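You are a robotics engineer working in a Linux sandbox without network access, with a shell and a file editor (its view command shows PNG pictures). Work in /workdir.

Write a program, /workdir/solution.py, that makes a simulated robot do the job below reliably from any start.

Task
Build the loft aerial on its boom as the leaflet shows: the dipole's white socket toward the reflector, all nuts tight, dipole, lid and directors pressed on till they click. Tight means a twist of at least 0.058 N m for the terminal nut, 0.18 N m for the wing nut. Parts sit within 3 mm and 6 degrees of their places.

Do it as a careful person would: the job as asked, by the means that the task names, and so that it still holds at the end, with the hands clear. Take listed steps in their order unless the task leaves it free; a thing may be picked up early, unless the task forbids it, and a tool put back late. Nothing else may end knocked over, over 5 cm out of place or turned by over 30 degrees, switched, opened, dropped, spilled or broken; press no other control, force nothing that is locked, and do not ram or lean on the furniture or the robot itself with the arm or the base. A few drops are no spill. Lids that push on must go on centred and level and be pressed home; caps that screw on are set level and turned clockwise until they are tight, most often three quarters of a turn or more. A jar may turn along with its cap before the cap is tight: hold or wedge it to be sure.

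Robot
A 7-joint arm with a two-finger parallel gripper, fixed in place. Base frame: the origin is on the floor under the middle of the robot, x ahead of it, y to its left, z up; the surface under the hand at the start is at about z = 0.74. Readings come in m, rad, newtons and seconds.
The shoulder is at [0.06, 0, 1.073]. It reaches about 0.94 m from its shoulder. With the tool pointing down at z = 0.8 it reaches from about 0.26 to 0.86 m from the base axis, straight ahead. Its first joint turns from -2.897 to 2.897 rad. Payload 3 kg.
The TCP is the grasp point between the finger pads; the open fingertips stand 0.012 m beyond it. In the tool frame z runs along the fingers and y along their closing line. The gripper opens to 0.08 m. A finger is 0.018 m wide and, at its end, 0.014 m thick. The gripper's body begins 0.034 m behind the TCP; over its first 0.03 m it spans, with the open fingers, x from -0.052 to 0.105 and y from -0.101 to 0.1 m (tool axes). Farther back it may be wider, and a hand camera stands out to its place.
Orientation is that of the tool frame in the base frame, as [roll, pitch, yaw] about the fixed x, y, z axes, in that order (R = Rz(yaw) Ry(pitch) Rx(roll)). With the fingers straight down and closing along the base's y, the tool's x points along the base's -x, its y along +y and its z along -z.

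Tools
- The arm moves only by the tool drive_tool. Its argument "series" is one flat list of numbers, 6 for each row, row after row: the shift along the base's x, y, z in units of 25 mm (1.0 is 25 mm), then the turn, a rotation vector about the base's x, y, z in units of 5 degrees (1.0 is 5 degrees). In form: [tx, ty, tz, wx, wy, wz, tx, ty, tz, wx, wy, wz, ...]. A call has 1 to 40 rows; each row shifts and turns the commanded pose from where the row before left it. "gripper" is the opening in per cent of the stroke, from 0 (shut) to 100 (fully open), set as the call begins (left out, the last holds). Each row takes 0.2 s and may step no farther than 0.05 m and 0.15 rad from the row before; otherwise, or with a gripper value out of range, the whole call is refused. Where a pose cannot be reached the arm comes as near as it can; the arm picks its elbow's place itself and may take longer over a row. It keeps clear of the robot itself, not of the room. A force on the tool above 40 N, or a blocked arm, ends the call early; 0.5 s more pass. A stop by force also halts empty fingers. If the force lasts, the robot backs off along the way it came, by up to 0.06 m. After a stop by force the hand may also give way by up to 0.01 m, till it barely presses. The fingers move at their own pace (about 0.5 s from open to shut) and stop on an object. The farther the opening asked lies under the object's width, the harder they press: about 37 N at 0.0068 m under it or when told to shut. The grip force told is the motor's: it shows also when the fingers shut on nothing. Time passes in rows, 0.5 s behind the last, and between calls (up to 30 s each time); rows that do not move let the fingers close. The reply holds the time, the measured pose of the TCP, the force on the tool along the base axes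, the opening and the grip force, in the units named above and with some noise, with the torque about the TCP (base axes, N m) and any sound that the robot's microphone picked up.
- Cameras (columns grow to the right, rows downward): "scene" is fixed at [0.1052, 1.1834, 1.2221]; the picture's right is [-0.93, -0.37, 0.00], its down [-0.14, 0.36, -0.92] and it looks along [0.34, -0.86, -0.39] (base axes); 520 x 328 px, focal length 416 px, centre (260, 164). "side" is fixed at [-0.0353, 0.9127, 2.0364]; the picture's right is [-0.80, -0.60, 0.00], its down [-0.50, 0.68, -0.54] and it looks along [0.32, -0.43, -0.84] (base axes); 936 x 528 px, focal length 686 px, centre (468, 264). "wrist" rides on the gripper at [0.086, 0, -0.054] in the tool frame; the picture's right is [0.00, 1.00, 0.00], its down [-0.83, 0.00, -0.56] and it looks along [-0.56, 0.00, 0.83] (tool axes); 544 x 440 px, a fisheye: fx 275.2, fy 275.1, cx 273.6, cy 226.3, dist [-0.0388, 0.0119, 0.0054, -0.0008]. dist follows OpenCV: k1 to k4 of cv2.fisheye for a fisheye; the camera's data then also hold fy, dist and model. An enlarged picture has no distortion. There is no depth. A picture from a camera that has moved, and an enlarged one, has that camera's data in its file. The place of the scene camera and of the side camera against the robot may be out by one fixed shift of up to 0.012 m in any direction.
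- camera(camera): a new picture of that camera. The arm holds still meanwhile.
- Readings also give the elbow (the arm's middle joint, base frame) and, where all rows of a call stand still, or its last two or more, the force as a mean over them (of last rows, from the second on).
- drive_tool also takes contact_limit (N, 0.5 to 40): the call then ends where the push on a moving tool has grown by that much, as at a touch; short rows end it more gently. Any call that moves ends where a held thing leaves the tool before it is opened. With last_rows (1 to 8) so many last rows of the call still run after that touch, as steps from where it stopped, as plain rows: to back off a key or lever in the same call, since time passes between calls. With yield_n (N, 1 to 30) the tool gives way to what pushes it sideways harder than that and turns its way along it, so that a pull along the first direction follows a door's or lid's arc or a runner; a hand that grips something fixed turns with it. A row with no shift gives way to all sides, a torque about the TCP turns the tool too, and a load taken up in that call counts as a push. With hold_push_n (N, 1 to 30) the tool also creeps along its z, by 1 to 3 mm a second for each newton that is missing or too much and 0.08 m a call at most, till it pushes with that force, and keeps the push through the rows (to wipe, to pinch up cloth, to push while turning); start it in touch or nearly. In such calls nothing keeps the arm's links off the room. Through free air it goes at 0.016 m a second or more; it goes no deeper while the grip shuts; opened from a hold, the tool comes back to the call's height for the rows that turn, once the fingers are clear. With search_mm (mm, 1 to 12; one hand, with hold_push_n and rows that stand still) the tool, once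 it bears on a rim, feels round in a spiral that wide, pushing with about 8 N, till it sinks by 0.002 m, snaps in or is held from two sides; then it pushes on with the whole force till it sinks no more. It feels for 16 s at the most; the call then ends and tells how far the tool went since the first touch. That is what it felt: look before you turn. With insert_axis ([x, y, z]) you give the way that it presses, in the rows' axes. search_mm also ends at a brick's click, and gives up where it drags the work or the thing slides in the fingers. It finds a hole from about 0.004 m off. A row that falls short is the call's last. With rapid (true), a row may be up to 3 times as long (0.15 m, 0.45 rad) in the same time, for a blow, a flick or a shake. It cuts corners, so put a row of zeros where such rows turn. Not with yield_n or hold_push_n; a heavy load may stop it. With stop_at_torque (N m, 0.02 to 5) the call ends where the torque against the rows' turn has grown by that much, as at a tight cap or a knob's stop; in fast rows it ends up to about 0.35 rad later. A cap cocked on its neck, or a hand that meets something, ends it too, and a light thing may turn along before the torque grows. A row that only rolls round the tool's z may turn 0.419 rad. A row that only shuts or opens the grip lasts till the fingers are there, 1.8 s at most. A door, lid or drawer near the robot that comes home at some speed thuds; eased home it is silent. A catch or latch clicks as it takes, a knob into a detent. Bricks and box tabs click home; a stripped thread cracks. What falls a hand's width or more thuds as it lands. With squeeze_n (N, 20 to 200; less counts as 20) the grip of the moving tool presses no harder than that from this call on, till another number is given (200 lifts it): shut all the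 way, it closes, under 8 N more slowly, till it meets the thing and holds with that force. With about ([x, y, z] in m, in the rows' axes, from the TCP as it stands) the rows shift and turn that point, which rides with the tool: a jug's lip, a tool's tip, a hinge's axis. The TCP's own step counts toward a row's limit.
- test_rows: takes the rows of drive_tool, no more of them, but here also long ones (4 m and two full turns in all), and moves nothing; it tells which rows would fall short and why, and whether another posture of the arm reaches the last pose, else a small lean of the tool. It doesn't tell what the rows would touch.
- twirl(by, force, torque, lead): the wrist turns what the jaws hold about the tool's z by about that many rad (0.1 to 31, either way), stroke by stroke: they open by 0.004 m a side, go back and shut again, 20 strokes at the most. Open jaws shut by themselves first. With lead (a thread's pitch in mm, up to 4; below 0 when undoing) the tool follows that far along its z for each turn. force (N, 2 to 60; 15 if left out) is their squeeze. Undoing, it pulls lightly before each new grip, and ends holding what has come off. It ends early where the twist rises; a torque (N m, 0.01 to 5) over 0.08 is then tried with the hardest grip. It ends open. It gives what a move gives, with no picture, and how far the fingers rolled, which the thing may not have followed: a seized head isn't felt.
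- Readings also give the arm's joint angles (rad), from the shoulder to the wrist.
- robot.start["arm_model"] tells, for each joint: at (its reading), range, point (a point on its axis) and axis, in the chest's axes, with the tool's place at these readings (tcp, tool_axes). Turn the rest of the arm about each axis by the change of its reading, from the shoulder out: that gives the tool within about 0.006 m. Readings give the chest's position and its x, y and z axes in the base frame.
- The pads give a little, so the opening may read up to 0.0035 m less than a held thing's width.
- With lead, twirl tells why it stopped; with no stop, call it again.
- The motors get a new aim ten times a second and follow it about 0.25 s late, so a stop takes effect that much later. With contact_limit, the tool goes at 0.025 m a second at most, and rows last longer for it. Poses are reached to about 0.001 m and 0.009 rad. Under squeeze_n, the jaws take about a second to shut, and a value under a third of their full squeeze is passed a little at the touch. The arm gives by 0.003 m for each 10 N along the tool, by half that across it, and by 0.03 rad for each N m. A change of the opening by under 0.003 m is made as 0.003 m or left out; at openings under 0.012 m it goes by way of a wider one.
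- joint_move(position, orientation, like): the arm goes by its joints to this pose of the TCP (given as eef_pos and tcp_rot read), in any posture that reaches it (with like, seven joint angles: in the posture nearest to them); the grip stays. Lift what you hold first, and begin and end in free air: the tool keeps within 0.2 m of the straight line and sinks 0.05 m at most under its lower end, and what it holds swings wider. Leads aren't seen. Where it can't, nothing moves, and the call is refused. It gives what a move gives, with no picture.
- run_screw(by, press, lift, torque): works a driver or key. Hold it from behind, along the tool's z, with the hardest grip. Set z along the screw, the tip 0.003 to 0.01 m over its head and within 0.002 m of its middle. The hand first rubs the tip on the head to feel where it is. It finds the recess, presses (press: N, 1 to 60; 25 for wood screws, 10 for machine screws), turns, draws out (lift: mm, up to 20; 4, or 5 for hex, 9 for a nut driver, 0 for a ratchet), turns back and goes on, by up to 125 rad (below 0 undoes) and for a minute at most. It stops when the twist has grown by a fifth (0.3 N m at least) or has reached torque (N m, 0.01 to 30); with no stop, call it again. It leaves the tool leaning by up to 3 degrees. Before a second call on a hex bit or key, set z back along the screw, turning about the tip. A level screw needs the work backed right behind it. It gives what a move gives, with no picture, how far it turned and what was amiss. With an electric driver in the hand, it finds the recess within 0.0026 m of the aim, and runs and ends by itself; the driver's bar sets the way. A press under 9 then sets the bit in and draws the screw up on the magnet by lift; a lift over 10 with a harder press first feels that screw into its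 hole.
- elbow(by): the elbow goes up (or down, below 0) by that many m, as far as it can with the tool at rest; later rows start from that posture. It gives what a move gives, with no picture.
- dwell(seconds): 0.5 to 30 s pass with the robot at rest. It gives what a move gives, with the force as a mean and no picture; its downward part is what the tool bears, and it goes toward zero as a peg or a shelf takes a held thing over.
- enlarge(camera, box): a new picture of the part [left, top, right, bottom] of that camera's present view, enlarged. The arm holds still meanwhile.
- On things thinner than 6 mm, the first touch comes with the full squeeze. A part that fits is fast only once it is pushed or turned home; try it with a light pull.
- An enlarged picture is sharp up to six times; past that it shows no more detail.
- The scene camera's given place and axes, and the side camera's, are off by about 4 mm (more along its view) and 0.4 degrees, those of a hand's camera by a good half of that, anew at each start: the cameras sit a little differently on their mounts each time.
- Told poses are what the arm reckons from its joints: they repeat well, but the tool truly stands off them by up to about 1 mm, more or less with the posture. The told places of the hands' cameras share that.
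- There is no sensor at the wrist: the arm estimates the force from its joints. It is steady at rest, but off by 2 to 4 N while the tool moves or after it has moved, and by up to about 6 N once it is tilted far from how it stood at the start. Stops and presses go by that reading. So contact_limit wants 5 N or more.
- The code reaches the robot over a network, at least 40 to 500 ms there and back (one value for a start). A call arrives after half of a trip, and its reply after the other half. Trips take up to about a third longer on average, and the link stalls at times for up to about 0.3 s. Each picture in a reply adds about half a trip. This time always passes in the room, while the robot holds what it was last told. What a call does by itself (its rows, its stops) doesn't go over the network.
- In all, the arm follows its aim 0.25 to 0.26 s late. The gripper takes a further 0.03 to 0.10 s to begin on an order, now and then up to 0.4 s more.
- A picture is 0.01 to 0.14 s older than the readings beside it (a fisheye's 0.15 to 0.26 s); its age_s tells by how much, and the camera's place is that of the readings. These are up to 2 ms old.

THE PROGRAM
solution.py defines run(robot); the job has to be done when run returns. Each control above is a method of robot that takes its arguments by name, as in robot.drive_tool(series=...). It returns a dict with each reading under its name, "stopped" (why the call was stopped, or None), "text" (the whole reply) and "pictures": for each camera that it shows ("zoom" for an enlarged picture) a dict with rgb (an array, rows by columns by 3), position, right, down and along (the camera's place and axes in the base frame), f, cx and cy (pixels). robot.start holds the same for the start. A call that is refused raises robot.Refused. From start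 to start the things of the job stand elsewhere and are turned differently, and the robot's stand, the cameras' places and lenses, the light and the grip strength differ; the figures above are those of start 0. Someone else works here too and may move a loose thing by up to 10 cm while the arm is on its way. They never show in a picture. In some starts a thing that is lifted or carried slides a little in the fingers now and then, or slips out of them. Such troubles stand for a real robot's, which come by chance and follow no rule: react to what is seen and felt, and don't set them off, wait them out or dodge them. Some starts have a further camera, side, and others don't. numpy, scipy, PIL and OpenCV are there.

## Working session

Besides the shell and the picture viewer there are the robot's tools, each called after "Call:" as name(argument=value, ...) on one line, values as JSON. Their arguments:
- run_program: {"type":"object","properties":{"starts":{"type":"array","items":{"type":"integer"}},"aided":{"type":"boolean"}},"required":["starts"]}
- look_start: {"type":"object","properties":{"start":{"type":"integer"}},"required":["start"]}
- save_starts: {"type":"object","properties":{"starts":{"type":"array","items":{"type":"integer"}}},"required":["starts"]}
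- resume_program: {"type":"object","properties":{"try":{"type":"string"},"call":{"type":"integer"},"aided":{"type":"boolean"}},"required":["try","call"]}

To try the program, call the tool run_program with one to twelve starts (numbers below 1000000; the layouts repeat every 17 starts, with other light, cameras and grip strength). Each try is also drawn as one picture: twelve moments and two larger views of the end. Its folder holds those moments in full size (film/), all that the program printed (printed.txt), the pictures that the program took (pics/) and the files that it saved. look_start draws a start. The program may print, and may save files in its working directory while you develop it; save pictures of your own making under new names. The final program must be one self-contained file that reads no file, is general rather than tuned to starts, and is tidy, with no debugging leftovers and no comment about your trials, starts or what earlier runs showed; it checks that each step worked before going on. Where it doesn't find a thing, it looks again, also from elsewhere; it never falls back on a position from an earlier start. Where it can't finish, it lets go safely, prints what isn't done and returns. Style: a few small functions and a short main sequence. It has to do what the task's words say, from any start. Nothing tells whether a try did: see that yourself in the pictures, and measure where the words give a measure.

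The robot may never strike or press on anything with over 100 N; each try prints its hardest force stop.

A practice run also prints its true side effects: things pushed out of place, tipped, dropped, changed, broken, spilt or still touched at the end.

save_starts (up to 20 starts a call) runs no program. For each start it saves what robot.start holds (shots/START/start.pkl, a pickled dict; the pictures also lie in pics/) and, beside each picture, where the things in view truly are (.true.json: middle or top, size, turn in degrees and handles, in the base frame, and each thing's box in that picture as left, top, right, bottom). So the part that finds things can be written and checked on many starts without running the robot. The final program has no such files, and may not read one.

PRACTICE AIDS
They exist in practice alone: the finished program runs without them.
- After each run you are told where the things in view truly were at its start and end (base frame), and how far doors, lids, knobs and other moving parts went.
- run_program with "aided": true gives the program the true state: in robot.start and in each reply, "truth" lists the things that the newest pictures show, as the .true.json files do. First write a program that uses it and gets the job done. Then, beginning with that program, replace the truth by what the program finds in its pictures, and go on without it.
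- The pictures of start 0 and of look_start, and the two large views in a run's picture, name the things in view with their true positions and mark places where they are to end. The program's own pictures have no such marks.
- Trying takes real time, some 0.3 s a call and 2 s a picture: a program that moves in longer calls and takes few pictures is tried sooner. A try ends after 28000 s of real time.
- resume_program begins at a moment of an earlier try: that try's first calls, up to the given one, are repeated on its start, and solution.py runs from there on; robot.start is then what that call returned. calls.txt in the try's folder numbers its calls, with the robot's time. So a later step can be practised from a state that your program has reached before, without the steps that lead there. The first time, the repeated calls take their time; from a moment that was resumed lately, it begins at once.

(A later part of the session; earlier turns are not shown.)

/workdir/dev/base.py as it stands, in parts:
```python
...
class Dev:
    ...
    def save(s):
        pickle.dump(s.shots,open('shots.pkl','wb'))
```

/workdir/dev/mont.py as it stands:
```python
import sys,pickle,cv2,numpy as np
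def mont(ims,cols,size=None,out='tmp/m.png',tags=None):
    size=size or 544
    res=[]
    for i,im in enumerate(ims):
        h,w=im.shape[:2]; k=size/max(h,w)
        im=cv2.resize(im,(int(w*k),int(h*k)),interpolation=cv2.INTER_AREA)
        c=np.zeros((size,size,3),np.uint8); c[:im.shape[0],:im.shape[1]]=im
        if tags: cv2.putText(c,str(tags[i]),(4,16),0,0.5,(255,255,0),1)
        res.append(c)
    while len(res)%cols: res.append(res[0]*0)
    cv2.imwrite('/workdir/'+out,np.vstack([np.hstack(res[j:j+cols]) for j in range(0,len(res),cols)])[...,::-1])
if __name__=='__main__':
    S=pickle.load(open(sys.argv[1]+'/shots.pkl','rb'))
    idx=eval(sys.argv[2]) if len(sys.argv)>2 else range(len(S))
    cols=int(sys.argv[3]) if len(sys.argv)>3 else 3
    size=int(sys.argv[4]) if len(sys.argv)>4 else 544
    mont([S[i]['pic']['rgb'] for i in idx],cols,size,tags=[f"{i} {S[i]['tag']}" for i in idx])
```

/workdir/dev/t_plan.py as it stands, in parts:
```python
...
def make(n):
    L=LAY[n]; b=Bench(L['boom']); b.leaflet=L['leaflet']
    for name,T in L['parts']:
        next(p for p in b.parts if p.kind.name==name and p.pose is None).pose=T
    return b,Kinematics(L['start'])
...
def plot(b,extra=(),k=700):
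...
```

```bash
cd /workdir; cat src/e_bench.py src/f_find.py
```

```text
# ---------------------------------------------------------------- keeping clear of things

WALL_X, WALL_Y, TABLE_FRONT = 0.845, 0.50, -0.22
TRAVEL_HEIGHTS = (0.04, 0.08, 0.13, 0.18, 0.24, 0.31, 0.38, 0.46)


class Part:
    """A part's pose is None while it is not known, and its grasp is None unless it is in the hand."""

    def __init__(self, kind):
        self.kind, self.shape, self.pose, self.grasp, self.mounted = kind, kind.shape, None, None, False
        self.failed_holds = []

    middle = property(lambda self: apply(self.pose, self.kind.middle))


class Bench:
    """What is known to stand where, in the base frame. Part n is meant for step n."""

    def __init__(self, boom):
        self.boom, self.leaflet, self.parts = boom, None, [Part(kind) for kind, _ in STEPS]

    @property
    def table(self):
        """The boom's frame, let down onto the table."""
        return self.boom @ shift(z=-BOOM_HEIGHT)

    def seat(self, part):
        return self.boom @ STEPS[self.parts.index(part)][1]

    def loose(self):
        return [part for part in self.parts if part.pose is not None and not part.mounted]

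    def missing(self):
        return [part for part in self.parts if part.pose is None]

    def things(self, without=None):
        known = [(BOOM, self.boom), (LEAFLET, self.leaflet)]
        known += [(part.shape, part.pose) for part in self.parts if part is not without]
        return [(shape, pose) for shape, pose in known if pose is not None]

    def room(self, without=None):
        return Room(self.table, self.things(without), 0.1 if self.missing() else 0.008)

    def room_ahead(self, part):
        """The room as it will be when the part's step comes."""
        earlier = self.parts[:self.parts.index(part)]
        later = [(other.shape, other.pose) for other in self.parts[len(earlier) + 1:] if other.pose is not None]
        return Room(self.table, self.things()[:2] + later + [(other.shape, self.seat(other)) for other in earlier])


class Room:
    """Tells how much room the hand, its load and the forearm have among some things."""

    def __init__(self, table, things, headroom=0.008):
        self.table, self.to_table, self.headroom = table, inv(table), headroom
        self.cloud = np.vstack([apply(pose, shape.cloud) for shape, pose in things]).astype(np.float32)
        self.tree = cKDTree(self.cloud)

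    def over_table(self, shape, T):
        return apply(self.to_table @ T, shape.corners)[:, 2].min()

    def around(self, shape, T, most=0.02):
        to_walls = ((WALL_X, WALL_Y) - apply(self.to_table @ T, shape.corners)[:, :2]).min()
        return min(to_walls, shape.clearance((self.cloud - np.float32(T[:3, 3])) @ np.float32(T[:3, :3]), most))

    def forearm_clear(self, kinematics, postures):
        tools, _, joints = kinematics.forward(postures)
        wrist, elbow = joints[:, 5], joints[:, 3]
        spots = np.stack([tools[:, :3] @ (0, 0, -0.21, 1), wrist, 0.7 * wrist + 0.3 * elbow, elbow], 1)
        x, y, z = apply(self.to_table, spots).transpose(2, 0, 1)
        return (np.minimum.reduce([WALL_X - x, WALL_Y - y, z, self.tree.query(spots)[0]]) > 0.08).all(1)

    def passable(self, bodies, poses, margin):
        """Whether the bodies, each a shape with its pose in the tool, keep a margin at all the tool's poses."""
        return all(self.around(shape, T @ held, margin) >= margin for T in poses for shape, held in bodies)


def raised(T, z):
    return shift(z=max(0.0, z - T[2, 3])) @ T


def travel(arm, room, goal, posture, load=()):
    """Takes the hand to a pose in free air, by the lowest way that is clear."""
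    kinematics, bodies = arm.kinematics, [(hand_shape(round(arm.opening / MM)), np.eye(4)), *load]
    for height in TRAVEL_HEIGHTS:
        first, last = raised(arm.aim, room.table[2, 3] + height), raised(goal, room.table[2, 3] + height)
        ends, reached = kinematics.solve(np.array([first, last]), [arm.joints, posture], 12)
        postures = np.linspace(*ends, 2 + int(np.abs((ends[1] - ends[0]) * (3, 3, 2, 2, 1, 1, 1)).max() / 0.1))
        middle = list(kinematics.forward(postures)[0])
        lowest = min(room.over_table(shape, T @ held) for T in middle for shape, held in bodies)
        if lowest > room.headroom and room.passable(bodies, middle, 0.012) and room.forearm_clear(kinematics, postures).all():
            break
    if not arm.move(*thinned([arm.aim] + middle + [goal])[1:-1]):
        raise Trouble("the hand was stopped on its way")
    if np.abs(arm.joints - ends[1]).max() > 0.2:
        log('SWING', arm.joints - ends[1])
        arm.swing(middle[-1], ends[1])
    if arm.reading["stopped"] or not arm.move(goal):
        raise Trouble("the hand was stopped on its way")


def thinned(poses):
    """Leaves out the poses that lie close to the one before."""
    kept = poses[:2]
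    for T, following in zip(poses[2:-2], poses[3:-1]):
        distance, angle = gap(kept[-1], following)
        if distance > 0.045 or angle > 8:
            kept.append(T)
    return kept + poses[-2:]


def viewpoint(arm, room, target, distance, side=(0, 0, 1), sight_lines=()):
    """A reachable, clear pose from which the camera sees the target, as nearly from that side as
    may be. Returns it with its posture, or None."""
    lens = arm.mount @ turn(X, 10) @ shift(z=distance)
    poses = np.array([T @ shift(*-lens[:3, 3]) for yaw in range(0, 360, 20) for lean in (-55, -45, -34, -24, -10, 10)
                      for T in [pointing_down(target, yaw, lean)]])
    postures, reached = arm.kinematics.postures(poses)
    eyes = (poses @ arm.mount)[:, :3, 3]
    off_side = np.arccos(np.clip((eyes - target) @ side / distance / np.linalg.norm(side), -1, 1))
    cost = 3 * off_side + 0.3 * np.abs(postures - arm.joints).sum(1) + arm.kinematics.strain(postures)
    reached &= room.forearm_clear(arm.kinematics, postures)
    for i in np.flatnonzero(reached)[np.argsort(cost[reached])]:
        hidden = any(shape.hides(apply(inv(T), [target]), apply(inv(T), eyes[i]), 0.012)[0] for shape, T in sight_lines)
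        if not hidden and room.passable([(hand_shape(80), np.eye(4))], [poses[i], shift(z=0.05) @ poses[i]], 0.02):
            return poses[i], postures[i]
    return None


# ---------------------------------------------------------------- finding things

def spot_boom(view, height):
    """The best place in a wide view for a bright bar of the boom's length: (score, pose)."""
    grey = np.log(view.smooth.min(2) + 10)
    cells = np.arange(-0.6, 0.6, 0.003)
    along = np.r_[[-0.5] * 10, [1.0] * 171, [-0.5] * 10].astype(np.float32) / 171
    best = (0.0, None)
    for yaw in np.arange(0, 180, 1.0):
        frame = shift(*view.camera[:2, 3], height) @ turn(Z, yaw)
        level = view.top_view(grey, frame, cells)
        sides = np.maximum(np.roll(level, 6, 0), np.roll(level, -6, 0))
        ridge = np.clip((level - sides) / 0.5, 0, 1) * (np.minimum(np.roll(level, 8, 0), np.roll(level, -8, 0)) > 0)
        score = cv2.sepFilter2D(ridge, -1, along, np.ones(3, np.float32) / 3, borderType=cv2.BORDER_CONSTANT)
        row, column = np.unravel_index(score.argmax(), score.shape)
        if score[row, column] > best[0]:
            best = score[row, column], frame @ shift(cells[column], cells[row])
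    return best


def find_boom(arm):
    """Looks over the table from high up, first where the fixed camera is aimed. The stud's end of
    the boom is the one on the robot's left."""
    scene = camera_pose(arm.robot.start["pictures"]["scene"])
    aimed_at = scene[:3, 3] + scene[:3, 2] * (TABLE_Z - scene[2, 3]) / scene[2, 2]
    for offset in (15, 40, -5, 65, 25, 5):
        bearing = heading(aimed_at) + offset
        goal = pointing_down(apply(turn(Z, bearing), (0.6, 0, 1.22)), bearing, -15)
        arm.swing(goal, arm.kinematics.postures(goal[None])[0][0])
        view = arm.picture((70, 30, 474, 300))
        score, middle = spot_boom(view, TABLE_Z + BOOM_HEIGHT)
        if score > 0.85:
            boom = middle @ turn(Z, 180 * (np.cross(middle[:3, 3], middle[:3, 0])[2] > 0)) @ shift(-0.198)
            values, _ = fit(lambda at: [(view, BOOM, on_table(boom, at), view.fingers())], (0.01, 0.01, 1e-5, 0.02), (8, 4, 2, 1))
            return on_table(boom, values)
    return None


def on_table(T, values):
    """The pose shifted along the base's axes and turned about the upright through it."""
    return shift(*(T[:3, 3] + values[:3])) @ turn(Z, np.degrees(values[3])) @ shift(*-T[:3, 3]) @ T


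def calibrate(arm, bench):
    """Finds the boom's pose and the camera's true place on the hand, from pictures of the fingers
    and of the boom with the hand rolled three ways."""
    views = []
    for x, rolls in ((0.05, (1.2, -0.9, -3.0)), (0.35, (-3.0, -0.9, 1.2))):
        spot = apply(bench.boom, (x, -0.02, 0.22))
        posture = arm.kinematics.postures(pointing_down(spot, heading(spot))[None])[0][0]
        for posture[6] in rolls:
            arm.swing(arm.kinematics.forward(posture[None])[0][0], posture)
            views.append(arm.look(apply(bench.boom, [(x - 0.11, 0, 0), (x + 0.11, 0, 0)]), 0.02))
    fingers = [arm.look(apply(arm.tool, (0, 0.047 * s, 0)), 0.02) for s in SIDES]

    def scene(values):
        for view in views + fingers:
            view.camera = view.told @ nudge(values[4:])
        boom = on_table(bench.boom, values)
        return ([(view, BOOM, boom, view.fingers()) for view in views]
                + [(view, FINGER, T, []) for view in fingers for _, T in view.fingers()])

    spread = (0.01, 0.01, 0.00015, 0.02) + (0.004,) * 3 + (0.005,) * 3
    values, _ = fit(lambda values: scene(values)[:len(views)], spread, (5, 3, 1.5, 0.7))
    values, share = fit(scene, spread, (1.5, 0.7, 0.3, 0.15, 0.1), values)
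    bench.boom, arm.correction = on_table(bench.boom, values), nudge(values[4:])
    arm.table_colour = np.median([view.middle_colour for view in views], axis=0)
    return share


class Sighting:
    """A place where a kind of part explains a picture's colours: over an area (m2) in all, and so
    well (up to 1) for the share of it that is in sight. Its edges are the share that was found."""

    def __init__(self, kind, pose, area, quality, in_sight):
        self.kind, self.pose, self.area, self.quality, self.in_sight = kind, pose, area, quality, in_sight
        self.edges = 0.0

    sure = property(lambda self: self.in_sight > 0.5 and self.edges > 0.5 and self.quality + self.edges > 1.15)


def stencil(kind, T, eye, frame, cells):
    """The part as the eye sees it against the frame's plane, in three layers: the faces of its own
    colour, its tubes, and a rim round it where its colour should not be."""
    labels, eye, T = np.zeros((len(cells),) * 2, np.uint8), apply(inv(frame), eye), inv(frame) @ T
    solids = [(apply(T, solid), LOOKS_LIKE.get(c, c)) for solid, c in zip(kind.shape.solids, kind.shape.colours)]
    for points, colour in sorted(solids, key=lambda solid: solid[0][:, 2].max() - (solid[1] == "mirror")):
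        cast = eye[:2] + (points[:, :2] - eye[:2]) * eye[2] / np.maximum(eye[2] - points[:, 2:], 0.01)
        fill(labels, (cast - cells[0]) / (cells[1] - cells[0]), {kind.colour: 1, "tube": 2}.get(colour, 3))
    rim = cv2.dilate(labels, np.ones((7, 7))).astype(bool) & (labels == 0)
    return np.dstack([labels == 1, labels == 2, rim]).astype(np.float32)


def search(view, open_sight, table, kind, rest, spot, reach):
    """The best turn and place, within a reach of a spot, for a kind of part in one of its rests."""
    cell = np.clip(kind.radius / 45, 0.5 * MM, 5 * MM)
    own, grey = view.colour(kind.colour), view.colour("light")
    evidence = np.dstack([2 * own - 1, 1.3 * grey - 0.3, -own, np.ones_like(own)]) * open_sight[..., None]
    frame = shift(*spot[:2], table[2, 3] + 0.01)
    slant = np.linalg.norm((view.eye - spot)[:2]) / (view.eye - spot)[2]
    size = int((kind.radius + slant * (kind.shape.high - kind.shape.low)[2]) / cell) + 4
    slack = int(reach / cell) + 1
    laid = view.top_view(evidence, frame, cell * np.arange(-size - slack, size + slack + 1))
    colours, sight = np.ascontiguousarray(laid[..., :3]), laid[..., 3]

    def attempt(yaw):
        T = shift(*spot[:2], table[2, 3]) @ turn(Z, yaw) @ rest
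        layers = stencil(kind, T, view.eye, frame, cell * np.arange(-size, size + 1))
        scores = cv2.matchTemplate(colours, layers, cv2.TM_CCORR)
        row, column = np.unravel_index(scores.argmax(), scores.shape)
        body = layers[..., 0] + 0.6 * layers[..., 1]
        seen = (body * sight[row:row + len(body), column:column + len(body)]).sum()
        return Sighting(kind, shift(cell * (column - slack), cell * (row - slack)) @ T, scores.max() * cell ** 2,
                        scores.max() / (seen + 1), seen / (body.sum() + 1))

    tries = {yaw: attempt(yaw) for yaw in range(0, 360 // (len(kind.twins) if abs(rest[2, 2]) > 0.99 else 1), 10)}
    best = sorted(tries, key=lambda yaw: -tries[yaw].area)[:2]
    return max([tries[best[0]]] + [attempt(yaw + step) for yaw in best for step in (-5, -2.5, 2.5, 5)],
               key=lambda sighting: sighting.area)


def about_middle(kind, T, values):
    """The pose shifted and turned about the part's middle, along and about the base's axes."""
    middle = apply(T, kind.middle)
    return shift(*middle) @ nudge(values) @ shift(*-middle) @ T


def refine(view, kind, T, blockers, reach=3.0):
    """Fits a part that rests on the table to the view's edges, within a reach (mm)."""
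    tilt = 0.05 if kind is WING_NUT else 1e-4
    values, share = fit(lambda at: [(view, kind.shape, about_middle(kind, T, at), view.hand() + blockers)],
                        (reach * MM, reach * MM, 0.05 * MM, tilt, tilt, 0.1), np.geomspace(reach / 2, 0.35, 4))
    return about_middle(kind, T, values), share


def identify(view, bench, others, kinds, spot, reach):
    """The likeliest sighting of one of these kinds near a spot."""
    open_sight = view.uncovered(others + view.hand())
    sightings = [search(view, open_sight, bench.table, kind, rest, spot, reach + 0.4 * kind.radius)
                 for kind in kinds for rest in kind.rests]
    most = max(sighting.area for sighting in sightings)
    for sighting in sightings:
        if sighting.area > 0.7 * most and sighting.quality > 0.25:
            kind = sighting.kind
            sighting.pose, sighting.edges = refine(view, kind, sighting.pose, others, max(3.0, 40 * kind.radius))
    return max(sightings, key=lambda sighting: sighting.area * sighting.edges)


def spot_leaflet(view, bench):
    """The leaflet's pose as a wide view shows it, or None."""
    spot, open_sight = apply(bench.table, (0.2, 0.29, 0)), view.uncovered(bench.things() + view.hand())
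    for reach in (0.14, 0.06, 0.03, 0.02):
        found = search(view, open_sight, bench.table, SHEET, SHEET.rests[0], spot, reach)
        spot = apply(found.pose, SHEET.middle) * (1, 1, 0) + spot * Z
    pose, share = refine(view, SHEET, found.pose, bench.things(), 10.0)
    log('leaflet', found.quality, found.in_sight, share, check(SHEET, pose))
    return pose if found.quality > 0.6 and found.in_sight > 0.6 and share > 0.6 else None


def on_bench(bench, kind, points):
    """Whether the middle of such a part may be at the points. The large ones may reach over to
    the next table, which holds other things."""
    x, y, _ = apply(inv(bench.table), points).T
    return (x > (-0.5 if kind.radius > 0.1 else -0.35)) & (x < WALL_X - 0.01) & (y > TABLE_FRONT) & (y < WALL_Y - 0.01)


def patches(view, bench, kind):
    """The middles of the unexplained patches of a kind's colour, the largest first."""
    cell, frame = 0.002, bench.table @ shift(0.2, 0.0, 0.01)
    cells = np.arange(-0.7, 0.7, cell)
    laid = view.top_view(view.colour(kind.colour) * view.uncovered(bench.things() + view.hand()), frame, cells)
    _, _, stats, middles = cv2.connectedComponentsWithStats(np.uint8(cv2.GaussianBlur(laid, (0, 0), 1.0) > 0.5))
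    areas = stats[1:, cv2.CC_STAT_AREA] * cell ** 2
    spots = apply(frame, np.c_[middles[1:] * cell + cells[0], np.zeros(len(areas))])
    likely = (areas > 0.0035 * kind.radius) & on_bench(bench, kind, spots)
    return spots[likely][np.argsort(-areas[likely])]


def in_view(view, part, blockers):
    """The share of a part that a view should show."""
    points = apply(part.pose, part.shape.cloud)
    shown = view.shows(view.project(points))
    for shape, T in view.hand() + blockers:
        shown[shown] = ~shape.hides(apply(inv(T), points[shown]), apply(inv(T), view.eye))
    return shown.mean()


def notice(view, bench):
    """Forgets the loose parts that the view shows to be gone, and finds in it those that are missing."""
    for part in bench.loose():
        others = bench.things(part)
        if in_view(view, part, others) > 0.7:
            pose, share = refine(view, part.kind, part.pose, others)
            if share <= 0.5: log('FORGET', part.kind.name, share, check(part.kind, part.pose))
            part.pose = pose if share > 0.5 else None
    for kinds in LOOK_ALIKES:
        tried = []
        while len(tried) < 10 and (missing := {part.kind: part for part in bench.missing() if part.kind in kinds}):
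            spots = [spot for spot in patches(view, bench, kinds[-1]) if all(np.linalg.norm(spot - t) > 0.01 for t in tried)]
            if not spots:
                break
            tried.append(spots[0])
            found = identify(view, bench, bench.things(), kinds, spots[0], 0.008)
            FOUND.append((found, spots[0]))
            if found.sure and found.kind in missing and on_bench(bench, found.kind, apply(found.pose, found.kind.middle)):
                missing[found.kind].pose = found.pose
                log('found', found.kind.name, found.quality, found.in_sight, found.edges, check(found.kind, found.pose))
FOUND = []
```

```bash
cd /workdir; cat src/g_plan.py src/h_handle.py dev/t_plan.py
```

```text
# ---------------------------------------------------------------- choosing grasps and places

STANDOFF, TIP_GAP, MARGINS = 0.035, 0.7 * MM, (7 * MM, 2.5 * MM)
FREE_X, FREE_Y = (-0.285, 0.76), (-0.195, 0.26)
ELBOW_ROOM = Shape([("air", post(0, 0, (0, 1), 130))], 2.0)
CARRY_LEANS, TURN_LEANS = (0, -18, 16, -30, 32, -40, -50), (-52, -48, -25, 0, 30, 34)


class Station:
    """A pose of the tool at the work, with the arm's posture and the way from there into free air."""

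    def __init__(self, tool, posture, way):
        self.tool, self.posture, self.way = tool, posture, way


class Grasp:
    """The tool's pose in a part's frame, and the opening to come and go with. A grasp may meet its
    hold askew by a twist; the part then turns somewhat as the fingers close."""

    def __init__(self, hold, tool, cost, margin, twist=0):
        self.hold, self.tool, self.cost, self.margin, self.twist = hold, tool, cost, margin, twist
        self.opening = min(0.08, hold.span(twist) + 0.004 + 1.2 * margin)
        self.hand = hand_shape(round(self.opening / MM))


def upright(T, degrees=20):
    return T[2, 2] > np.cos(np.radians(degrees))


def set_on(room, shape, T):
    return shift(z=-room.over_table(shape, T)) @ T


def grasps_at(room, part, pose, leans, margin, holds=None, askew=False):
    """The ways of putting the hand to the part's holds that clear the table and the part itself:
    square to them, or askew in directions taken from the boom's."""
    grasps = []
    for hold, side in itertools.product(holds or part.kind.holds, SIDES):
        across = side * pose[:3, :3] @ hold.axis
        twists = wrap(heading(room.table[:3, 0]) - heading(across) + np.arange(0, 360, 15)) if askew else [0]
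        for twist, lean in itertools.product(twists, leans):
            if abs(across[2]) > 0.3 or abs(twist) > 48 or hold.span(twist) > 0.074:
                continue
            hand = hand_shape(round(hold.span(twist) / MM) + 2)
            tool = pointing_down(apply(pose, hold.point), heading(across) - 90 + twist, lean)
            rise = max(0.0, TIP_GAP - room.over_table(hand, tool))
            tool = inv(pose) @ shift(z=rise) @ tool
            if rise <= hold.slack and hand.clearance(apply(inv(tool), part.shape.cloud), MM) > 0:
                off_middle = np.linalg.norm((hold.point - part.kind.middle)[:2])
                cost = abs(lean) / 40 + abs(twist) / 10 + off_middle / 0.04 + rise / 0.01 + 3 * part.failed_holds.count(hold)
                grasps.append(Grasp(hold, tool, cost, margin, twist))
    return grasps


def way_out(room, tool, bodies, margin, sideways):
    """The shortest clear way between a pose at the work and one with open air above, or None. The
    bodies are the hand and what it leaves with, which it must not meet as it comes."""
    hand, load = bodies[:1], bodies[1:]
    if not room.passable(hand, [tool], margin):
        return None
    unlifted = [Room(room.table, [(shape, tool @ held)]) for shape, held in load]
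    steps = [length * room.table[:3, :3] @ turn(Z, angle)[:3, 0] for length in (0.03, 0.06, 0.1, 0.15) * sideways
             for angle in (90, 270, 45, 135, 225, 315, 0, 180)]
    for step in [np.zeros(3)] + steps:
        way = [shift(*offset) @ tool for offset in (4 * MM * Z, step + 4 * MM * Z, step + STANDOFF * Z)]
        poses = between(shift(z=0.13) @ way[2], way[1], 0.012) + between(way[1], way[0], 0.01)
        if (room.passable(hand, poses, margin) and room.passable(load, poses, 0.5 * MM)
                and all(part.passable(hand, poses, MM) for part in unlifted)):
            return way
    return None


def reachable(kinematics, room, tools, costs=0.0):
    """Index and posture for those of the tool's poses that the arm can take, the easiest first."""
    if len(tools):
        postures, reached = kinematics.postures(np.array(tools))
        reached &= room.forearm_clear(kinematics, postures)
        costs = np.where(reached, kinematics.strain(postures) + costs, np.inf)
        yield from ((i, postures[i]) for i in np.argsort(costs) if costs[i] < np.inf)


def pickups(kinematics, room, part, pose, grasps, sideways=True):
    """Those of the grasps that can be made and left with the part, best first, each with its station."""
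    for i, posture in reachable(kinematics, room, [pose @ g.tool for g in grasps], [g.cost for g in grasps]):
        grasp, tool = grasps[i], pose @ grasps[i].tool
        way = way_out(room, tool, [(grasp.hand, np.eye(4)), (part.shape, inv(grasp.tool))], grasp.margin, sideways)
        if way:
            yield grasp, Station(tool, posture, way)


def plan_mount(kinematics, bench, room, part, pose, margin):
    """A firm grasp for an upright part with its stations at the table and at the seat, or None."""
    firm = [hold for hold in part.kind.holds if hold.firm]
    for grasp, source in pickups(kinematics, room, part, pose, grasps_at(room, part, pose, [0], margin, firm) * bool(upright(pose))):
        tools = [bench.seat(part) @ twin @ grasp.tool for twin in part.kind.twins]
        hand = [(hand_shape(round(grasp.hold.width / MM) + 3), np.eye(4))]
        for i, posture in reachable(kinematics, room, tools):
            way = way_out(room, tools[i], hand, 0.3 * MM, False)
            if way:
                return grasp, source, Station(tools[i], posture, way)
    return None


def turns_to(room, part, pose, rest, margin):
    """Grasps by which a part can be turned nearly into another of its rests, each with its pose as
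    it is set down and as it then settles."""
    found, up = {}, pose[:3, :3] @ rest[2, :3]
    for grasp in grasps_at(room, part, pose, TURN_LEANS, margin):
        axis = (pose @ grasp.tool)[:3, 1]
        angle = np.degrees(np.arctan2(np.cross(up, Z) @ axis, up[2]))
        for tilt in (4, 8, 12) if abs(axis @ up) < 0.3 else ():
            tipped, settled = (set_on(room, part.shape, about_middle(part.kind, pose, np.r_[0, 0, 0, axis * np.radians(by)]))
                               for by in (angle - np.sign(angle) * tilt, angle))
            tool = tipped @ grasp.tool
            fingertips = apply(room.to_table @ tool, box((-0.009, 0.009), (0,), (0.012,)))[:, 2].min()
            rise = max(0.0, TIP_GAP - fingertips)
            tool = inv(tipped) @ shift(z=rise) @ tool
            if rise <= grasp.hold.slack and room.over_table(grasp.hand, tipped @ tool) > TIP_GAP - 1e-5:
                found[Grasp(grasp.hold, tool, grasp.cost + tilt / 8, margin)] = tipped, settled
                break
    return found


def places(rooms, part, pose, near):
    """Moves of a pose to free places on the table, by a shift and a turn about the upright, each
    with its cost. Roomy places away from tall things and near to a point come first."""
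    cell, table, middle = 0.005, rooms[0].table, apply(pose, part.kind.middle)
    local = apply(inv(table), np.vstack([room.cloud for room in rooms]))
    xs, ys = (np.arange(low, high, cell) for low, high in (FREE_X, FREE_Y))

    def distances(points):
        free = np.uint8(np.histogram2d(*points[:, :2].T, bins=(xs, ys))[0] == 0)
        grid = cell * cv2.distanceTransform(free, cv2.DIST_L2, 3).T
        return lambda spots: cv2.remap(grid, np.float32((spots[..., :2] - (xs[0], ys[0])) / cell), None, cv2.INTER_NEAREST)

    from_things, from_tall_things = distances(local), distances(local[(local[:, 2] > 0.045) & (local[:, 2] < 0.15)])
    spots = np.stack(np.meshgrid(xs[::4], ys[::4], [0.0]), -1).reshape(-1, 3)
    points = apply(table, spots)
    spot_costs = (np.maximum(0, 0.12 - from_tall_things(spots[None])[0]) / 0.025 + np.linalg.norm(points - near, axis=1) / 0.25
                  + np.maximum(0, np.abs(np.linalg.norm(points[:, :2], axis=1) - 0.56) - 0.15) / 0.04)
    footprint = (apply(pose, part.shape.cloud[::len(part.shape.cloud) // 60 + 1]) - middle) @ table[:3, :3]
    found = []
    for yaw in range(-180, 180, 20):
        gaps = from_things(spots[:, None] + apply(turn(Z, yaw), footprint)).min(1)
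        costs = spot_costs + np.maximum(0, 0.05 - gaps) / 0.015 + abs(yaw) / 240
        found += [(cost, yaw, *point[:2]) for cost, point in zip(costs[gaps > 0.015], points[gaps > 0.015])]
    for cost, yaw, x, y in sorted(found):
        yield cost, shift(x, y) @ turn(Z, yaw) @ shift(*-middle[:2])


def plan_place(kinematics, rooms, part, grasp, tipped, settled, near, leads_on):
    """A station for setting the held part down so that the work leads on from there, and the
    part's pose there; or None."""
    moves, tried = places(rooms, part, settled, near), []
    while len(tried) < 40 and (batch := list(itertools.islice(moves, 300))):
        tools = [move @ tipped @ grasp.tool for _, move in batch]
        for i, posture in reachable(kinematics, rooms[0], tools, [cost for cost, _ in batch]):
            pose = batch[i][1] @ settled
            if any(distance < 0.045 and angle < 30 for distance, angle in (gap(pose, other) for other in tried)):
                continue
            if way := way_out(rooms[0], tools[i], [(grasp.hand, np.eye(4))], MARGINS[0] + 3 * MM, False):
                if leads_on(pose):
                    return Station(tools[i], posture, way), pose
                tried.append(pose)
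    return None


def plan_shift(kinematics, rooms, part, turns, leads_on):
    """A grasp with its stations for taking the part to a place from which the work leads on, and
    the part's pose there; or None. Turns maps each grasp to two poses, as turns_to does."""
    for grasp, source in itertools.islice(pickups(kinematics, rooms[0], part, part.pose, list(turns)), 4):
        if found := plan_place(kinematics, rooms, part, grasp, *turns[grasp], source.way[-1][:3, 3], leads_on):
            return grasp, source, *found
    return None


def plan_preparation(kinematics, bench, part, away_from=None):
    """The next move toward the part's standing upright where it can be taken for mounting."""
    room, ahead, pose, rests = bench.room(part), bench.room_ahead(part), part.pose, part.kind.rests
    rooms = [room, ahead] + ([Room(room.table, [(ELBOW_ROOM, shift(*away_from.middle))])] if away_from else [])

    def mountable(T):
        return plan_mount(kinematics, bench, ahead, part, T, MARGINS[0] + 2 * MM)

    def raisable(T):
        return any(pickups(kinematics, ahead, part, T, list(turns_to(ahead, part, T, rests[0], MARGINS[0] + 2 * MM)), False))

    def options():
        for margin in MARGINS * (not upright(pose)):
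            yield turns_to(room, part, pose, rests[0], margin), mountable
        for rest, margin in itertools.product(rests[1:] * bool(pose[2, 2] < -0.5), MARGINS):
            yield turns_to(room, part, pose, rest, margin), raisable
        for askew, margin in itertools.product((False, True), MARGINS):
            grasps = grasps_at(room, part, pose, CARRY_LEANS, margin, askew=askew)
            yield dict.fromkeys(grasps, (pose, pose)), mountable if upright(pose) else lambda T: T[2, 2] < -0.5 or raisable(T)

    return next(filter(None, (plan_shift(kinematics, rooms, part, *option) for option in options())), None)


def plan_progress(kinematics, bench, part):
    """The part with the plan of its preparation or, if it is hemmed in, a neighbour with a plan for moving it away."""
    for other in sorted(bench.loose(), key=lambda other: (other is not part, np.linalg.norm(other.middle - part.middle))):
        if np.linalg.norm(other.middle - part.middle) < other.kind.radius + part.kind.radius + 0.1:
            if plan := plan_preparation(kinematics, bench, other, None if other is part else part):
                return other, plan
    return None


def stays_in_reach(kinematics, bench, part):
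    """Whether the part can still be lifted straight up when its step comes."""
    ahead = bench.room_ahead(part)
    return any(pickups(kinematics, ahead, part, part.pose, grasps_at(ahead, part, part.pose, CARRY_LEANS, MARGINS[0]), False))


# ---------------------------------------------------------------- taking and putting down

def look_at(arm, bench, spot, reach, distance, side=Z):
    """A picture of the surroundings of a spot, or None if the camera cannot get a sight of it."""
    room = bench.room()
    station = viewpoint(arm, room, spot, distance, side, [(BOOM, bench.boom), (LEAFLET, bench.leaflet)])
    if station and travel(arm, room, *station):
        return arm.look(spot, reach)
    return None


def locate(arm, bench, part):
    """Measures a loose part where it is thought to be. Returns the view, or None."""
    kind, spot = part.kind, apply(part.pose, part.kind.middle)
    view = look_at(arm, bench, spot, kind.radius + 0.03, 0.17 + kind.radius)
    if view is None:
        return None
    others = bench.things(part)
    found = search(view, view.uncovered(others + view.hand()), bench.table, kind, spot, 0.025)
    part.pose, share = refine([view], kind, found.pose, others)
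    log('locate', kind.name, 'q', found.quality, 'sight', found.in_sight, 'share', share, 'moved', np.linalg.norm(apply(part.pose, kind.middle) - spot) * 1000, 'z', part.pose[2, 2], check(part.kind, part.pose))
    return view


def corners(part, pose):
    return apply(pose, box(*zip(part.shape.low, part.shape.high)))


def take(arm, bench, part, grasp, source, seen):
    """Looks once more from close by, grips the part and lifts it. True if it is in the hand."""
    if not travel(arm, bench.room(), source.way[-1], source.posture):
        return False
    arm.grip(grasp.opening)
    view = arm.look(corners(part, part.pose), 0.006)
    pose, share = refine([seen, view], part.kind, part.pose, bench.things(part))
    log('standoff', share, (pose - part.pose)[:3, 3] * 1000, gap(pose, part.pose)[1], check(part.kind, pose))
    change = on_table(source.tool, np.r_[(pose @ grasp.tool - source.tool)[:2, 3], 0, rotvec(pose @ inv(part.pose))[2]]) @ inv(source.tool)
    part.pose, way, tool = pose, [change @ T for T in source.way], change @ source.tool
    if arm.move(*way[::-1], contact_limit=8):
        arm.settle(tool, contact_limit=8)
    if gap(arm.tool, tool)[0] < 2.5 * MM:
        grasp.tool = inv(pose) @ arm.tool
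        arm.grip(0, squeeze_n=60)
        log('gripped', arm.opening * 1000, grasp.hold.width * 1000, (arm.tool - tool)[:3, 3] * 1000)
        if arm.move(*way, step=0.01, contact_limit=12) and holding(arm, grasp):
            return True
    log('TAKE FAILED')
    return False


def holding(arm, grasp):
    return max(0.3 * MM, grasp.hold.width - 4.5 * MM) < arm.opening < grasp.hold.span(grasp.twist) + 2 * MM


def in_hand(view, part, grasp, blockers):
    """The tool's pose in the frame of the part that it holds, as a view shows it."""
    def pose(values):
        return view.tool @ nudge(values) @ inv(grasp.tool)

    spread = (1.0 * MM, 0.4 * MM, 0.5 * MM, 0.008, 0.006, 0.012)
    values, share = fit(lambda values: [(view, part.shape, pose(values), view.hand() + blockers)], spread, (10, 5, 2.5, 1.5))
    log('in hand', part.kind.name, share, values[:3] * 1000, np.degrees(values[3:]), check(part.kind, pose(values)))
    return inv(pose(values)) @ view.tool, share


def put_down(arm, bench, part, grasp, target, settled):
    """Carries the part to a station at the table and lets go of it there."""
    room = bench.room(part)
    travel(arm, room, target.way[-1], target.posture, [(part.shape, inv(grasp.tool))])
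    tool = target.tool
    if arm.move(shift(z=4 * MM) @ tool, contact_limit=8):
        arm.move(tool, step=0.002, contact_limit=6)
    log('down', (arm.tool - tool)[:3, 3] * 1000)
    arm.grip(grasp.opening)
    arm.move(*target.way, contact_limit=8)
    part.pose = settled
exec(open('/workdir/dev/tools.py').read())
LAY=pickle.load(open('/workdir/tmp/layouts.pkl','rb'))
def make(n):
    L=LAY[n]; b=Bench(L['boom']); b.leaflet=L['leaflet']
    for name,T in L['parts']:
        next(p for p in b.parts if p.kind.name==name and p.pose is None).pose=T
    return b,Kinematics(L['start'])
def lean(T): return round(np.degrees(np.arcsin(-T[2,0])))
def prep(kin,b,p,out,tag):
    r=plan_progress(kin,b,p)
    if r and r[0] is not p: tag='!!other:'+tag
    if r: p,r=r
    if not r: out.append(f'!!{tag}FAIL {p.kind.name} {apply(inv(b.table),p.pose[:3,3])[:2].round(3)} up={upright(p.pose)}'); return False
    g,s,d,T=r
    side=np.linalg.norm((s.way[1]-s.way[0])[:3,3])
    out.append(f"{tag}{p.kind.name[:3]}{b.parts.index(p)}({lean(s.tool)}>{lean(d.tool)}{' h%d'%p.kind.holds.index(g.hold)}{' side%d'%(side*1000) if side>0 else ''}{' tight' if g.margin<0.005 else ''}{' tw%d'%g.twist if g.twist else ''})")
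    p.pose=T; return True
def sim(n,rng=None):
    b,kin=make(n); out=[]; t=time.time(); ok=True
    if rng is not None:
        for p in rng.choice(b.parts,4,replace=False):
            for _ in range(50):
                a=rng.uniform(0,2*np.pi); d=rng.uniform(0.03,0.1); T=about_middle(p.kind,p.pose,np.r_[d*np.cos(a),d*np.sin(a),0,0,0,rng.normal(0,0.3)])
                q=apply(inv(b.table)@T,p.shape.corners)
                if b.room(p).around(p.shape,T)>0.008 and q[:,1].min()>-0.21 and q[:,1].max()<0.3 and np.linalg.norm(T[:2,3])<max(0.9,np.linalg.norm(p.pose[:2,3])): p.pose=T; break
    for k,p in enumerate(b.parts):
        if p.kind in (REFLECTOR,DIPOLE,LONG,MEDIUM,SHORT) and k in (0,2,7):
            for o in b.parts[k+1:]:
                if not stays_in_reach(kin,b,o): prep(kin,b,o,out,'early:')
        for _ in range(7):
            m=next(filter(None,(plan_mount(kin,b,b.room(p),p,p.pose,mg) for mg in MARGINS)),None)
            if m: break
            if not prep(kin,b,p,out,''): break
        if not m: ok=False; out.append('!!NOMOUNT '+p.kind.name)
        p.pose=b.seat(p); p.mounted=True
    return ok,out,time.time()-t
if __name__=='__main__':
    for n in eval(sys.argv[1]):
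        ok,out,t=sim(n%17,np.random.default_rng(n) if n>=17 else None)
        print(n,ok,len(out),round(t),' '.join(o for o in out if len(sys.argv)>2 or '!!' in o),flush=True)
def plot(b,extra=(),k=700):
    im=np.full((int(0.75*k),int(1.4*k),3),255,'u1')
    P=lambda p:(np.c_[p[:,0]+0.5,0.5-p[:,1]]*k)
    for (s,T),c in [(t,(60,60,60)) for t in b.things()[:1]]+[(t,(200,200,200)) for t in b.things()[1:2]]+[(t,(30,30,220)) for t in b.things()[2:]]+[(t,(220,30,30)) for t in extra]:
        for so in s.solids: cv2.polylines(im,[cv2.convexHull(P(apply(inv(b.table)@T,so)).astype('i4'))],True,c)
    r=P(apply(inv(b.table),[(0.06,0,0)]))[0].astype(int)
    for R in (0.8,0.9): cv2.circle(im,tuple(r.tolist()),int(R*k),(0,160,0))
    return im
```

```bash
cd /workdir; cat dev/tools.py dev/log.py dev/mech.py; cat > dev/t_p2.py <<'E'
import sys
sys.argv=sys.argv[:1]+['[]']
exec(open('/workdir/dev/t_plan.py').read())
ims=[]
for n in (9,13,15,14):
    b,kin=make(n); ims.append(plot(b))
mont(ims,2,None,[9,13,15,14]) if False else Image.fromarray(np.vstack([np.hstack(ims[:2]),np.hstack(ims[2:])])).save('tmp/m.png')
E
python3 dev/t_p2.py
```

```text
import sys,pickle,glob,json,time
sys.path.insert(0,'/workdir/dev')
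from mont import mont
for _f in sorted(glob.glob('/workdir/src/[a-y]_*.py')): exec(compile(open(_f).read(),_f,'exec'))
np.set_printoptions(precision=4,suppress=True,linewidth=160)
def toolpose(p,r):
    T=shift(*p); T[:3,:3]=Rotation.from_euler('xyz',r).as_matrix(); return T
def load(run):
    S=pickle.load(open(f'/workdir/runs/{run}/shots.pkl','rb'))
    V=[]
    for s in S:
        v=View(s['pic'],toolpose(s['pos'],s['rot']),s.get('w',0.08)); v.tag=s['tag']; v.truth=s.get('truth'); V.append(v)
    return V
def mkview(s):
    T=s['told']
    v=View(dict(rgb=cv2.imdecode(s['rgb'],1),f=s['f'],cx=s['centre'][0]+.5,cy=s['centre'][1]+.5,position=T[:3,3],right=T[:3,0],down=T[:3,1],along=T[:3,2]),s['tool'],s['opening'],s.get('tc'))
    v.camera=s['camera']; v.tag=s['tag']; return v
class Lazy:
    def __init__(s,raw): s.raw=raw; s.c={}
    def __len__(s): return len(s.raw)
    def __getitem__(s,i):
        if isinstance(i,slice): return [s[k] for k in range(*i.indices(len(s)))]
        if i not in s.c: s.c[i]=mkview(s.raw[i])
        return s.c[i]
def undump(run):
    D=pickle.load(open(glob.glob(f'/workdir/runs/{run}*/dump.pkl')[0] if not run.startswith('/') else run+'/dump.pkl','rb'))
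    D['views']=Lazy(D['views']); return D
def truth(n):
    d={}
    for f in glob.glob(f'/workdir/shots/{n%17}/pics/*.true.json'):
        for x in json.load(open(f))['things']: d[(x['name'],tuple(x['centre']))]=x
    return list(d.values())
def draw(view,items,k=1,gamma=0.75):
    im=cv2.resize((255*(view.rgb/255.)**gamma).astype('u1'),None,fx=k,fy=k,interpolation=cv2.INTER_CUBIC)
    for shape,T,bl in items:
        idx=outline(view,shape,T,bl,5000)
        for p in (view.project(apply(T,shape.points[idx]))+0.5)*k-0.5:
            cv2.circle(im,(int(p[0]*16),int(p[1]*16)),9,(255,0,255),-1,cv2.LINE_AA,4)
    return im
def data(n):
    D=undump(f'01[0-2]_start{n}'); D['boom'],C=pickle.load(open(f'/workdir/tmp/cal{n}.pkl','rb'))
    tc=np.median([mkview(s).middle_colour for s in D['views'].raw[D['n0']:D['n0']+6]],0)
    for s in D['views'].raw: s['camera']=s['told']@C; s['tc']=tc
    return D

KIND={'long director':LONG,'medium director':MEDIUM,'short director':SHORT,'matching board':BOARD,'terminal nut':TERMINAL_NUT,'wing nut':WING_NUT,'junction lid':LID,'folded dipole':DIPOLE,'reflector screen':REFLECTOR,'aerial leaflet':SHEET}
def err(kind,T,x):
    d=(apply(T,kind.middle)-x['centre'])*1000
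    tilt=np.degrees(np.arccos(np.clip(T[2,2],-1,1)))
    return d,tilt
LOGGED=[]
def log(*a): LOGGED.append(a)
def check(*a): return ''

import pickle, time, traceback
LOG = open('log.txt', 'w')
VIEWS = []
def log(*a):
    print(*[np.round(x, 4).tolist() if isinstance(x, (np.ndarray, np.floating)) else (round(x, 4) if isinstance(x, float) else x) for x in a], file=LOG, flush=True)
_picture = Arm.picture
def picture(self, box):
    v = _picture(self, box); v.joints = self.joints; v.tag = ''; v.tc = self.table_colour; VIEWS.append(v); return v
Arm.picture = picture
_call = Arm.call
SKIP = ('time','eef_pos','tcp_rot','contact_force','wrist_torque','gripper_width','grip_force','joint angles','elbow','chest position','chest axes',"joints allow a turn about the tool's z of",'truth','mean force')
NCALL = [0]
def call(self, name, **k):
    r = _call(self, name, **k)
    extra = [l for l in r['text'].split('\n') if l.split(':')[0] not in SKIP and l.strip()]
    kk = {a: (len(b) // 6 if a == 'series' else b) for a, b in k.items() if a not in ('position', 'orientation', 'like')}
    log('   >', r['time'], name, kk, 'p', r['eef_pos'], 'F', r['contact_force'], 'Tz', r['wrist_torque'][2], 'w', r['gripper_width'], r['grip_force'], r['stopped'] or '', extra or '')
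    return r
Arm.call = call
def dump(**more):
    keep = [dict(rgb=cv2.imencode('.png', v.rgb)[1], f=v.f, centre=v.centre, told=v.told, camera=v.camera, tool=v.tool, opening=v.opening, tag=v.tag, tc=v.tc) for v in VIEWS]
    pickle.dump(dict(views=keep, **more), open('dump.pkl', 'wb'))

TRUTH = {}
LAST = []
CALLS = [0]
class Watch:
    def __init__(s, robot): s.robot = robot
    def __getattr__(s, k):
        f = getattr(s.robot, k)
        if not callable(f): return f
        def g(**a):
            r = f(**a); CALLS[0] += 1
            if k == 'enlarge':
                LAST[:] = r.get('truth') or []
                for x in LAST: TRUTH[(x['name'], tuple(x['centre']))] = x
            return r
        return g
watch = Watch
NAMES = {'red director': 'long director', 'yellow director': 'medium director', 'blue director': 'short director', 'lid': 'junction lid', 'dipole': 'folded dipole', 'reflector': 'reflector screen'}
def check(kind, T):
    c = apply(T, kind.middle); xs = [x for x in LAST if x['name'] == NAMES.get(kind.name, kind.name)]
    if not xs: return ''
    x = min(xs, key=lambda x: np.linalg.norm(c - x['centre']))
    return f"[true d {((c - x['centre']) * 1000).round(1).tolist()} tilt {x['tilt']} yaw {x['yaw']} vs {heading(np.cross(T[:3, 1], Z)) if kind not in (WING_NUT, TERMINAL_NUT) else heading(T[:3, 0]):.1f}]"
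def save_state(arm, bench, name):
    pickle.dump(dict(boom=bench.boom, leaflet=bench.leaflet, parts=[(p.pose, p.mounted) for p in bench.parts], kin=arm.kinematics.__dict__, lens={k: v for k, v in arm.lens.items()},
                     told_mount=arm.told_mount, correction=arm.correction, tc=arm.table_colour, calls=CALLS[0]), open(f'state_{name}.pkl', 'wb'))
    log('STATE', name, 'calls', CALLS[0], 'views', len(VIEWS))
def load_state(robot, path):
    S = pickle.load(open(path, 'rb')); arm = Arm.__new__(Arm); arm.robot, arm.reading = robot, robot.start
    arm.kinematics = Kinematics.__new__(Kinematics); arm.kinematics.__dict__.update(S['kin'])
    arm.aim, arm.lens, arm.told_mount, arm.correction, arm.table_colour = arm.tool, S['lens'], S['told_mount'], S['correction'], S['tc']
    bench = Bench(S['boom']); bench.leaflet = S['leaflet']; CALLS[0] = S['calls']
    for p, (T, m) in zip(bench.parts, S['parts']): p.pose, p.mounted = T, m
    return arm, bench

def opening(robot, n):
    arm = Arm(robot)
    bench = Bench(find_boom(arm))
    log('cal', calibrate(arm, bench), bench.boom[:3, 3], arm.correction[:3, 3] * 1000, rotvec(arm.correction) * 1000)
    L = pickle.load(open('/workdir/tmp/layouts.pkl', 'rb'))[n]; bench.leaflet = L['leaflet']
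    for name, T in L['parts']:
        next(p for p in bench.parts if p.kind.name == name and p.pose is None).pose = T
    return arm, bench

def prepare(arm, bench, part, seen):
    grasp, source, target, settled = plan_preparation(arm.kinematics, bench, part)
    log('PREP', part.kind.name, 'hold', part.kind.holds.index(grasp.hold), 'twist', grasp.twist, 'lean', np.degrees(np.arcsin(-source.tool[2, 0])), np.degrees(np.arcsin(-target.tool[2, 0])))
    if take(arm, bench, part, grasp, source, seen):
        put_down(arm, bench, part, grasp, target, settled)

def fetch(arm, bench, part):
    for _ in range(5):
        seen = locate(arm, bench, part)
        plan = next(filter(None, (plan_mount(arm.kinematics, bench, bench.room(part), part, part.pose, m) for m in MARGINS)), None)
        if not plan: prepare(arm, bench, part, seen); continue
        grasp, source, target = plan
        seat = target.tool @ inv(grasp.tool)
        if take(arm, bench, part, grasp, source, seen): return grasp, target, seat
        raise RuntimeError('take')

def hover(arm, bench, part, grasp, target, seat):
    room = bench.room(part)
    h = next(h for h in np.arange(0.01, 0.08, 0.002) if room.around(part.shape, shift(z=h) @ seat) > 0.006)
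    travel(arm, room, shift(z=h) @ seat @ grasp.tool, target.posture, [(part.shape, inv(grasp.tool))])
    assert holding(arm, grasp)
    near = apply(bench.boom, [apply(inv(bench.boom), seat[:3, 3]) + (x, 0, 0) for x in (-0.055, 0.055)])
    view = arm.look(np.vstack([near, np.clip(corners(part, arm.tool @ inv(grasp.tool)), seat[:3, 3] - 0.06, seat[:3, 3] + 0.09)]), 0.004)
    held, share = in_hand(view, part, grasp, bench.things(part))
    fixed = [(BOOM, bench.boom)] + [(p.shape, p.pose) for p in bench.parts if p.mounted]
    def scene(v):
        return [(view, s, shift(*v) @ T, view.hand() + [(part.shape, view.tool @ inv(held))] + [(a, shift(*v) @ b) for a, b in fixed if b is not T]) for s, T in fixed]
    v, share = fit(scene, (1.5 * MM, 1.5 * MM, 0.4 * MM), (10, 5, 2.5, 1.5))
    log('target', share, v * 1000, 'hover', h, 'view', len(VIEWS) - 1)
    seat = shift(*v) @ seat
    arm.settle(shift(z=h - 0.003) @ seat @ held, apply(inv(held), (0, 0, part.shape.low[2])))
    return held, seat, h

def creep(arm, seat, held, h, limit, step=MM):
    arm.drive([], rest=3); f0 = np.array(arm.reading['contact_force']); out = []
    for k in range(70):
        z = (arm.tool @ inv(held) - seat)[2, 3]
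        arm.move(shift(z=-(step if z < 0.014 else 3 * MM)) @ arm.aim, rest=2)
        f = arm.reading['contact_force'] - f0; d = (arm.tool @ inv(held) - seat)[:3, 3] * 1000
        snd = [l for l in arm.reading['text'].split('\n') if 'sound' in l or 'heard' in l or 'click' in l]
        out.append(f"{d[2]:.1f}:{f[2]:.0f}" + (str(snd) if snd else ''))
        if f[2] > limit or arm.reading['stopped'] or d[2] < -3: break
    log('CREEP', ' '.join(out), 'xy', d[:2], 'f', f)


def where(arm, seat, held):
    D = inv(seat) @ arm.tool @ inv(held)
    return np.r_[D[:3, 3] * 1000, np.degrees(rotvec(D))].round(2)

def mount(arm, bench, k, push, width=3):
    part = bench.parts[k]
    grasp, target, seat = fetch(arm, bench, part)
    held, seat, h = hover(arm, bench, part, grasp, target, seat)
    save_state(arm, bench, f'hover{k}'); pickle.dump((held, seat, h, grasp.hold.width), open(f'hover{k}.pkl', 'wb'))
    log('at', where(arm, seat, held))
    arm.drive([], rest=5, hold_push_n=push, search_mm=width)
    log('in', where(arm, seat, held))
    arm.look(apply(seat, (0, 0, 0.01)), 0.035); log(check(part.kind, arm.tool @ inv(held)))
    return part, grasp, held, seat

def leave(arm, bench, part, grasp):
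    arm.grip(min(0.08, grasp.hold.width + 0.006)); arm.move(shift(z=0.04) @ arm.aim)
    part.pose, part.mounted = bench.seat(part), True
    arm.look(corners(part, part.pose)); log('mounted', check(part.kind, part.pose))
    save_state(arm, bench, f'm{bench.parts.index(part)}')Traceback (most recent call last):
  File "/workdir/dev/t_p2.py", line 7, in <module>
    mont(ims,2,None,[9,13,15,14]) if False else Image.fromarray(np.vstack([np.hstack(ims[:2]),np.hstack(ims[2:])])).save('tmp/m.png')
                                                ^^^^^
NameError: name 'Image' is not defined. Did you mean: 'make'?
```

View /workdir/tmp/m.png

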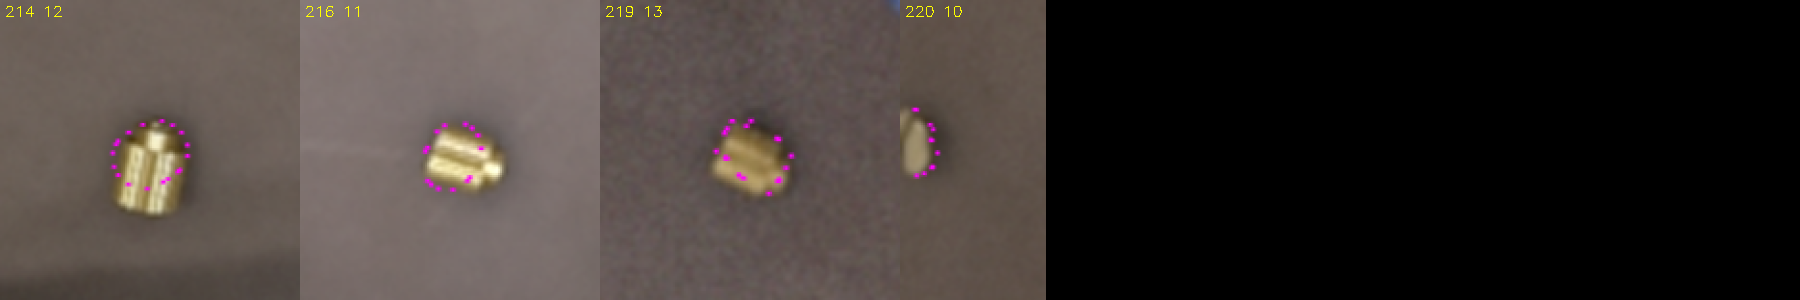

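```bash
cd /workdir; cat > dev/t_p2.py <<'E'
import sys
sys.argv=sys.argv[:1]+['[]']
exec(open('/workdir/dev/t_plan.py').read())
ims=[]
for n in (9,13,15,14):
    b,kin=make(n); ims.append(plot(b))
cv2.imwrite('tmp/m.png',np.vstack([np.hstack(ims[:2]),np.hstack(ims[2:])]))
E
python3 dev/t_p2.py
```

```text
(no output)
```

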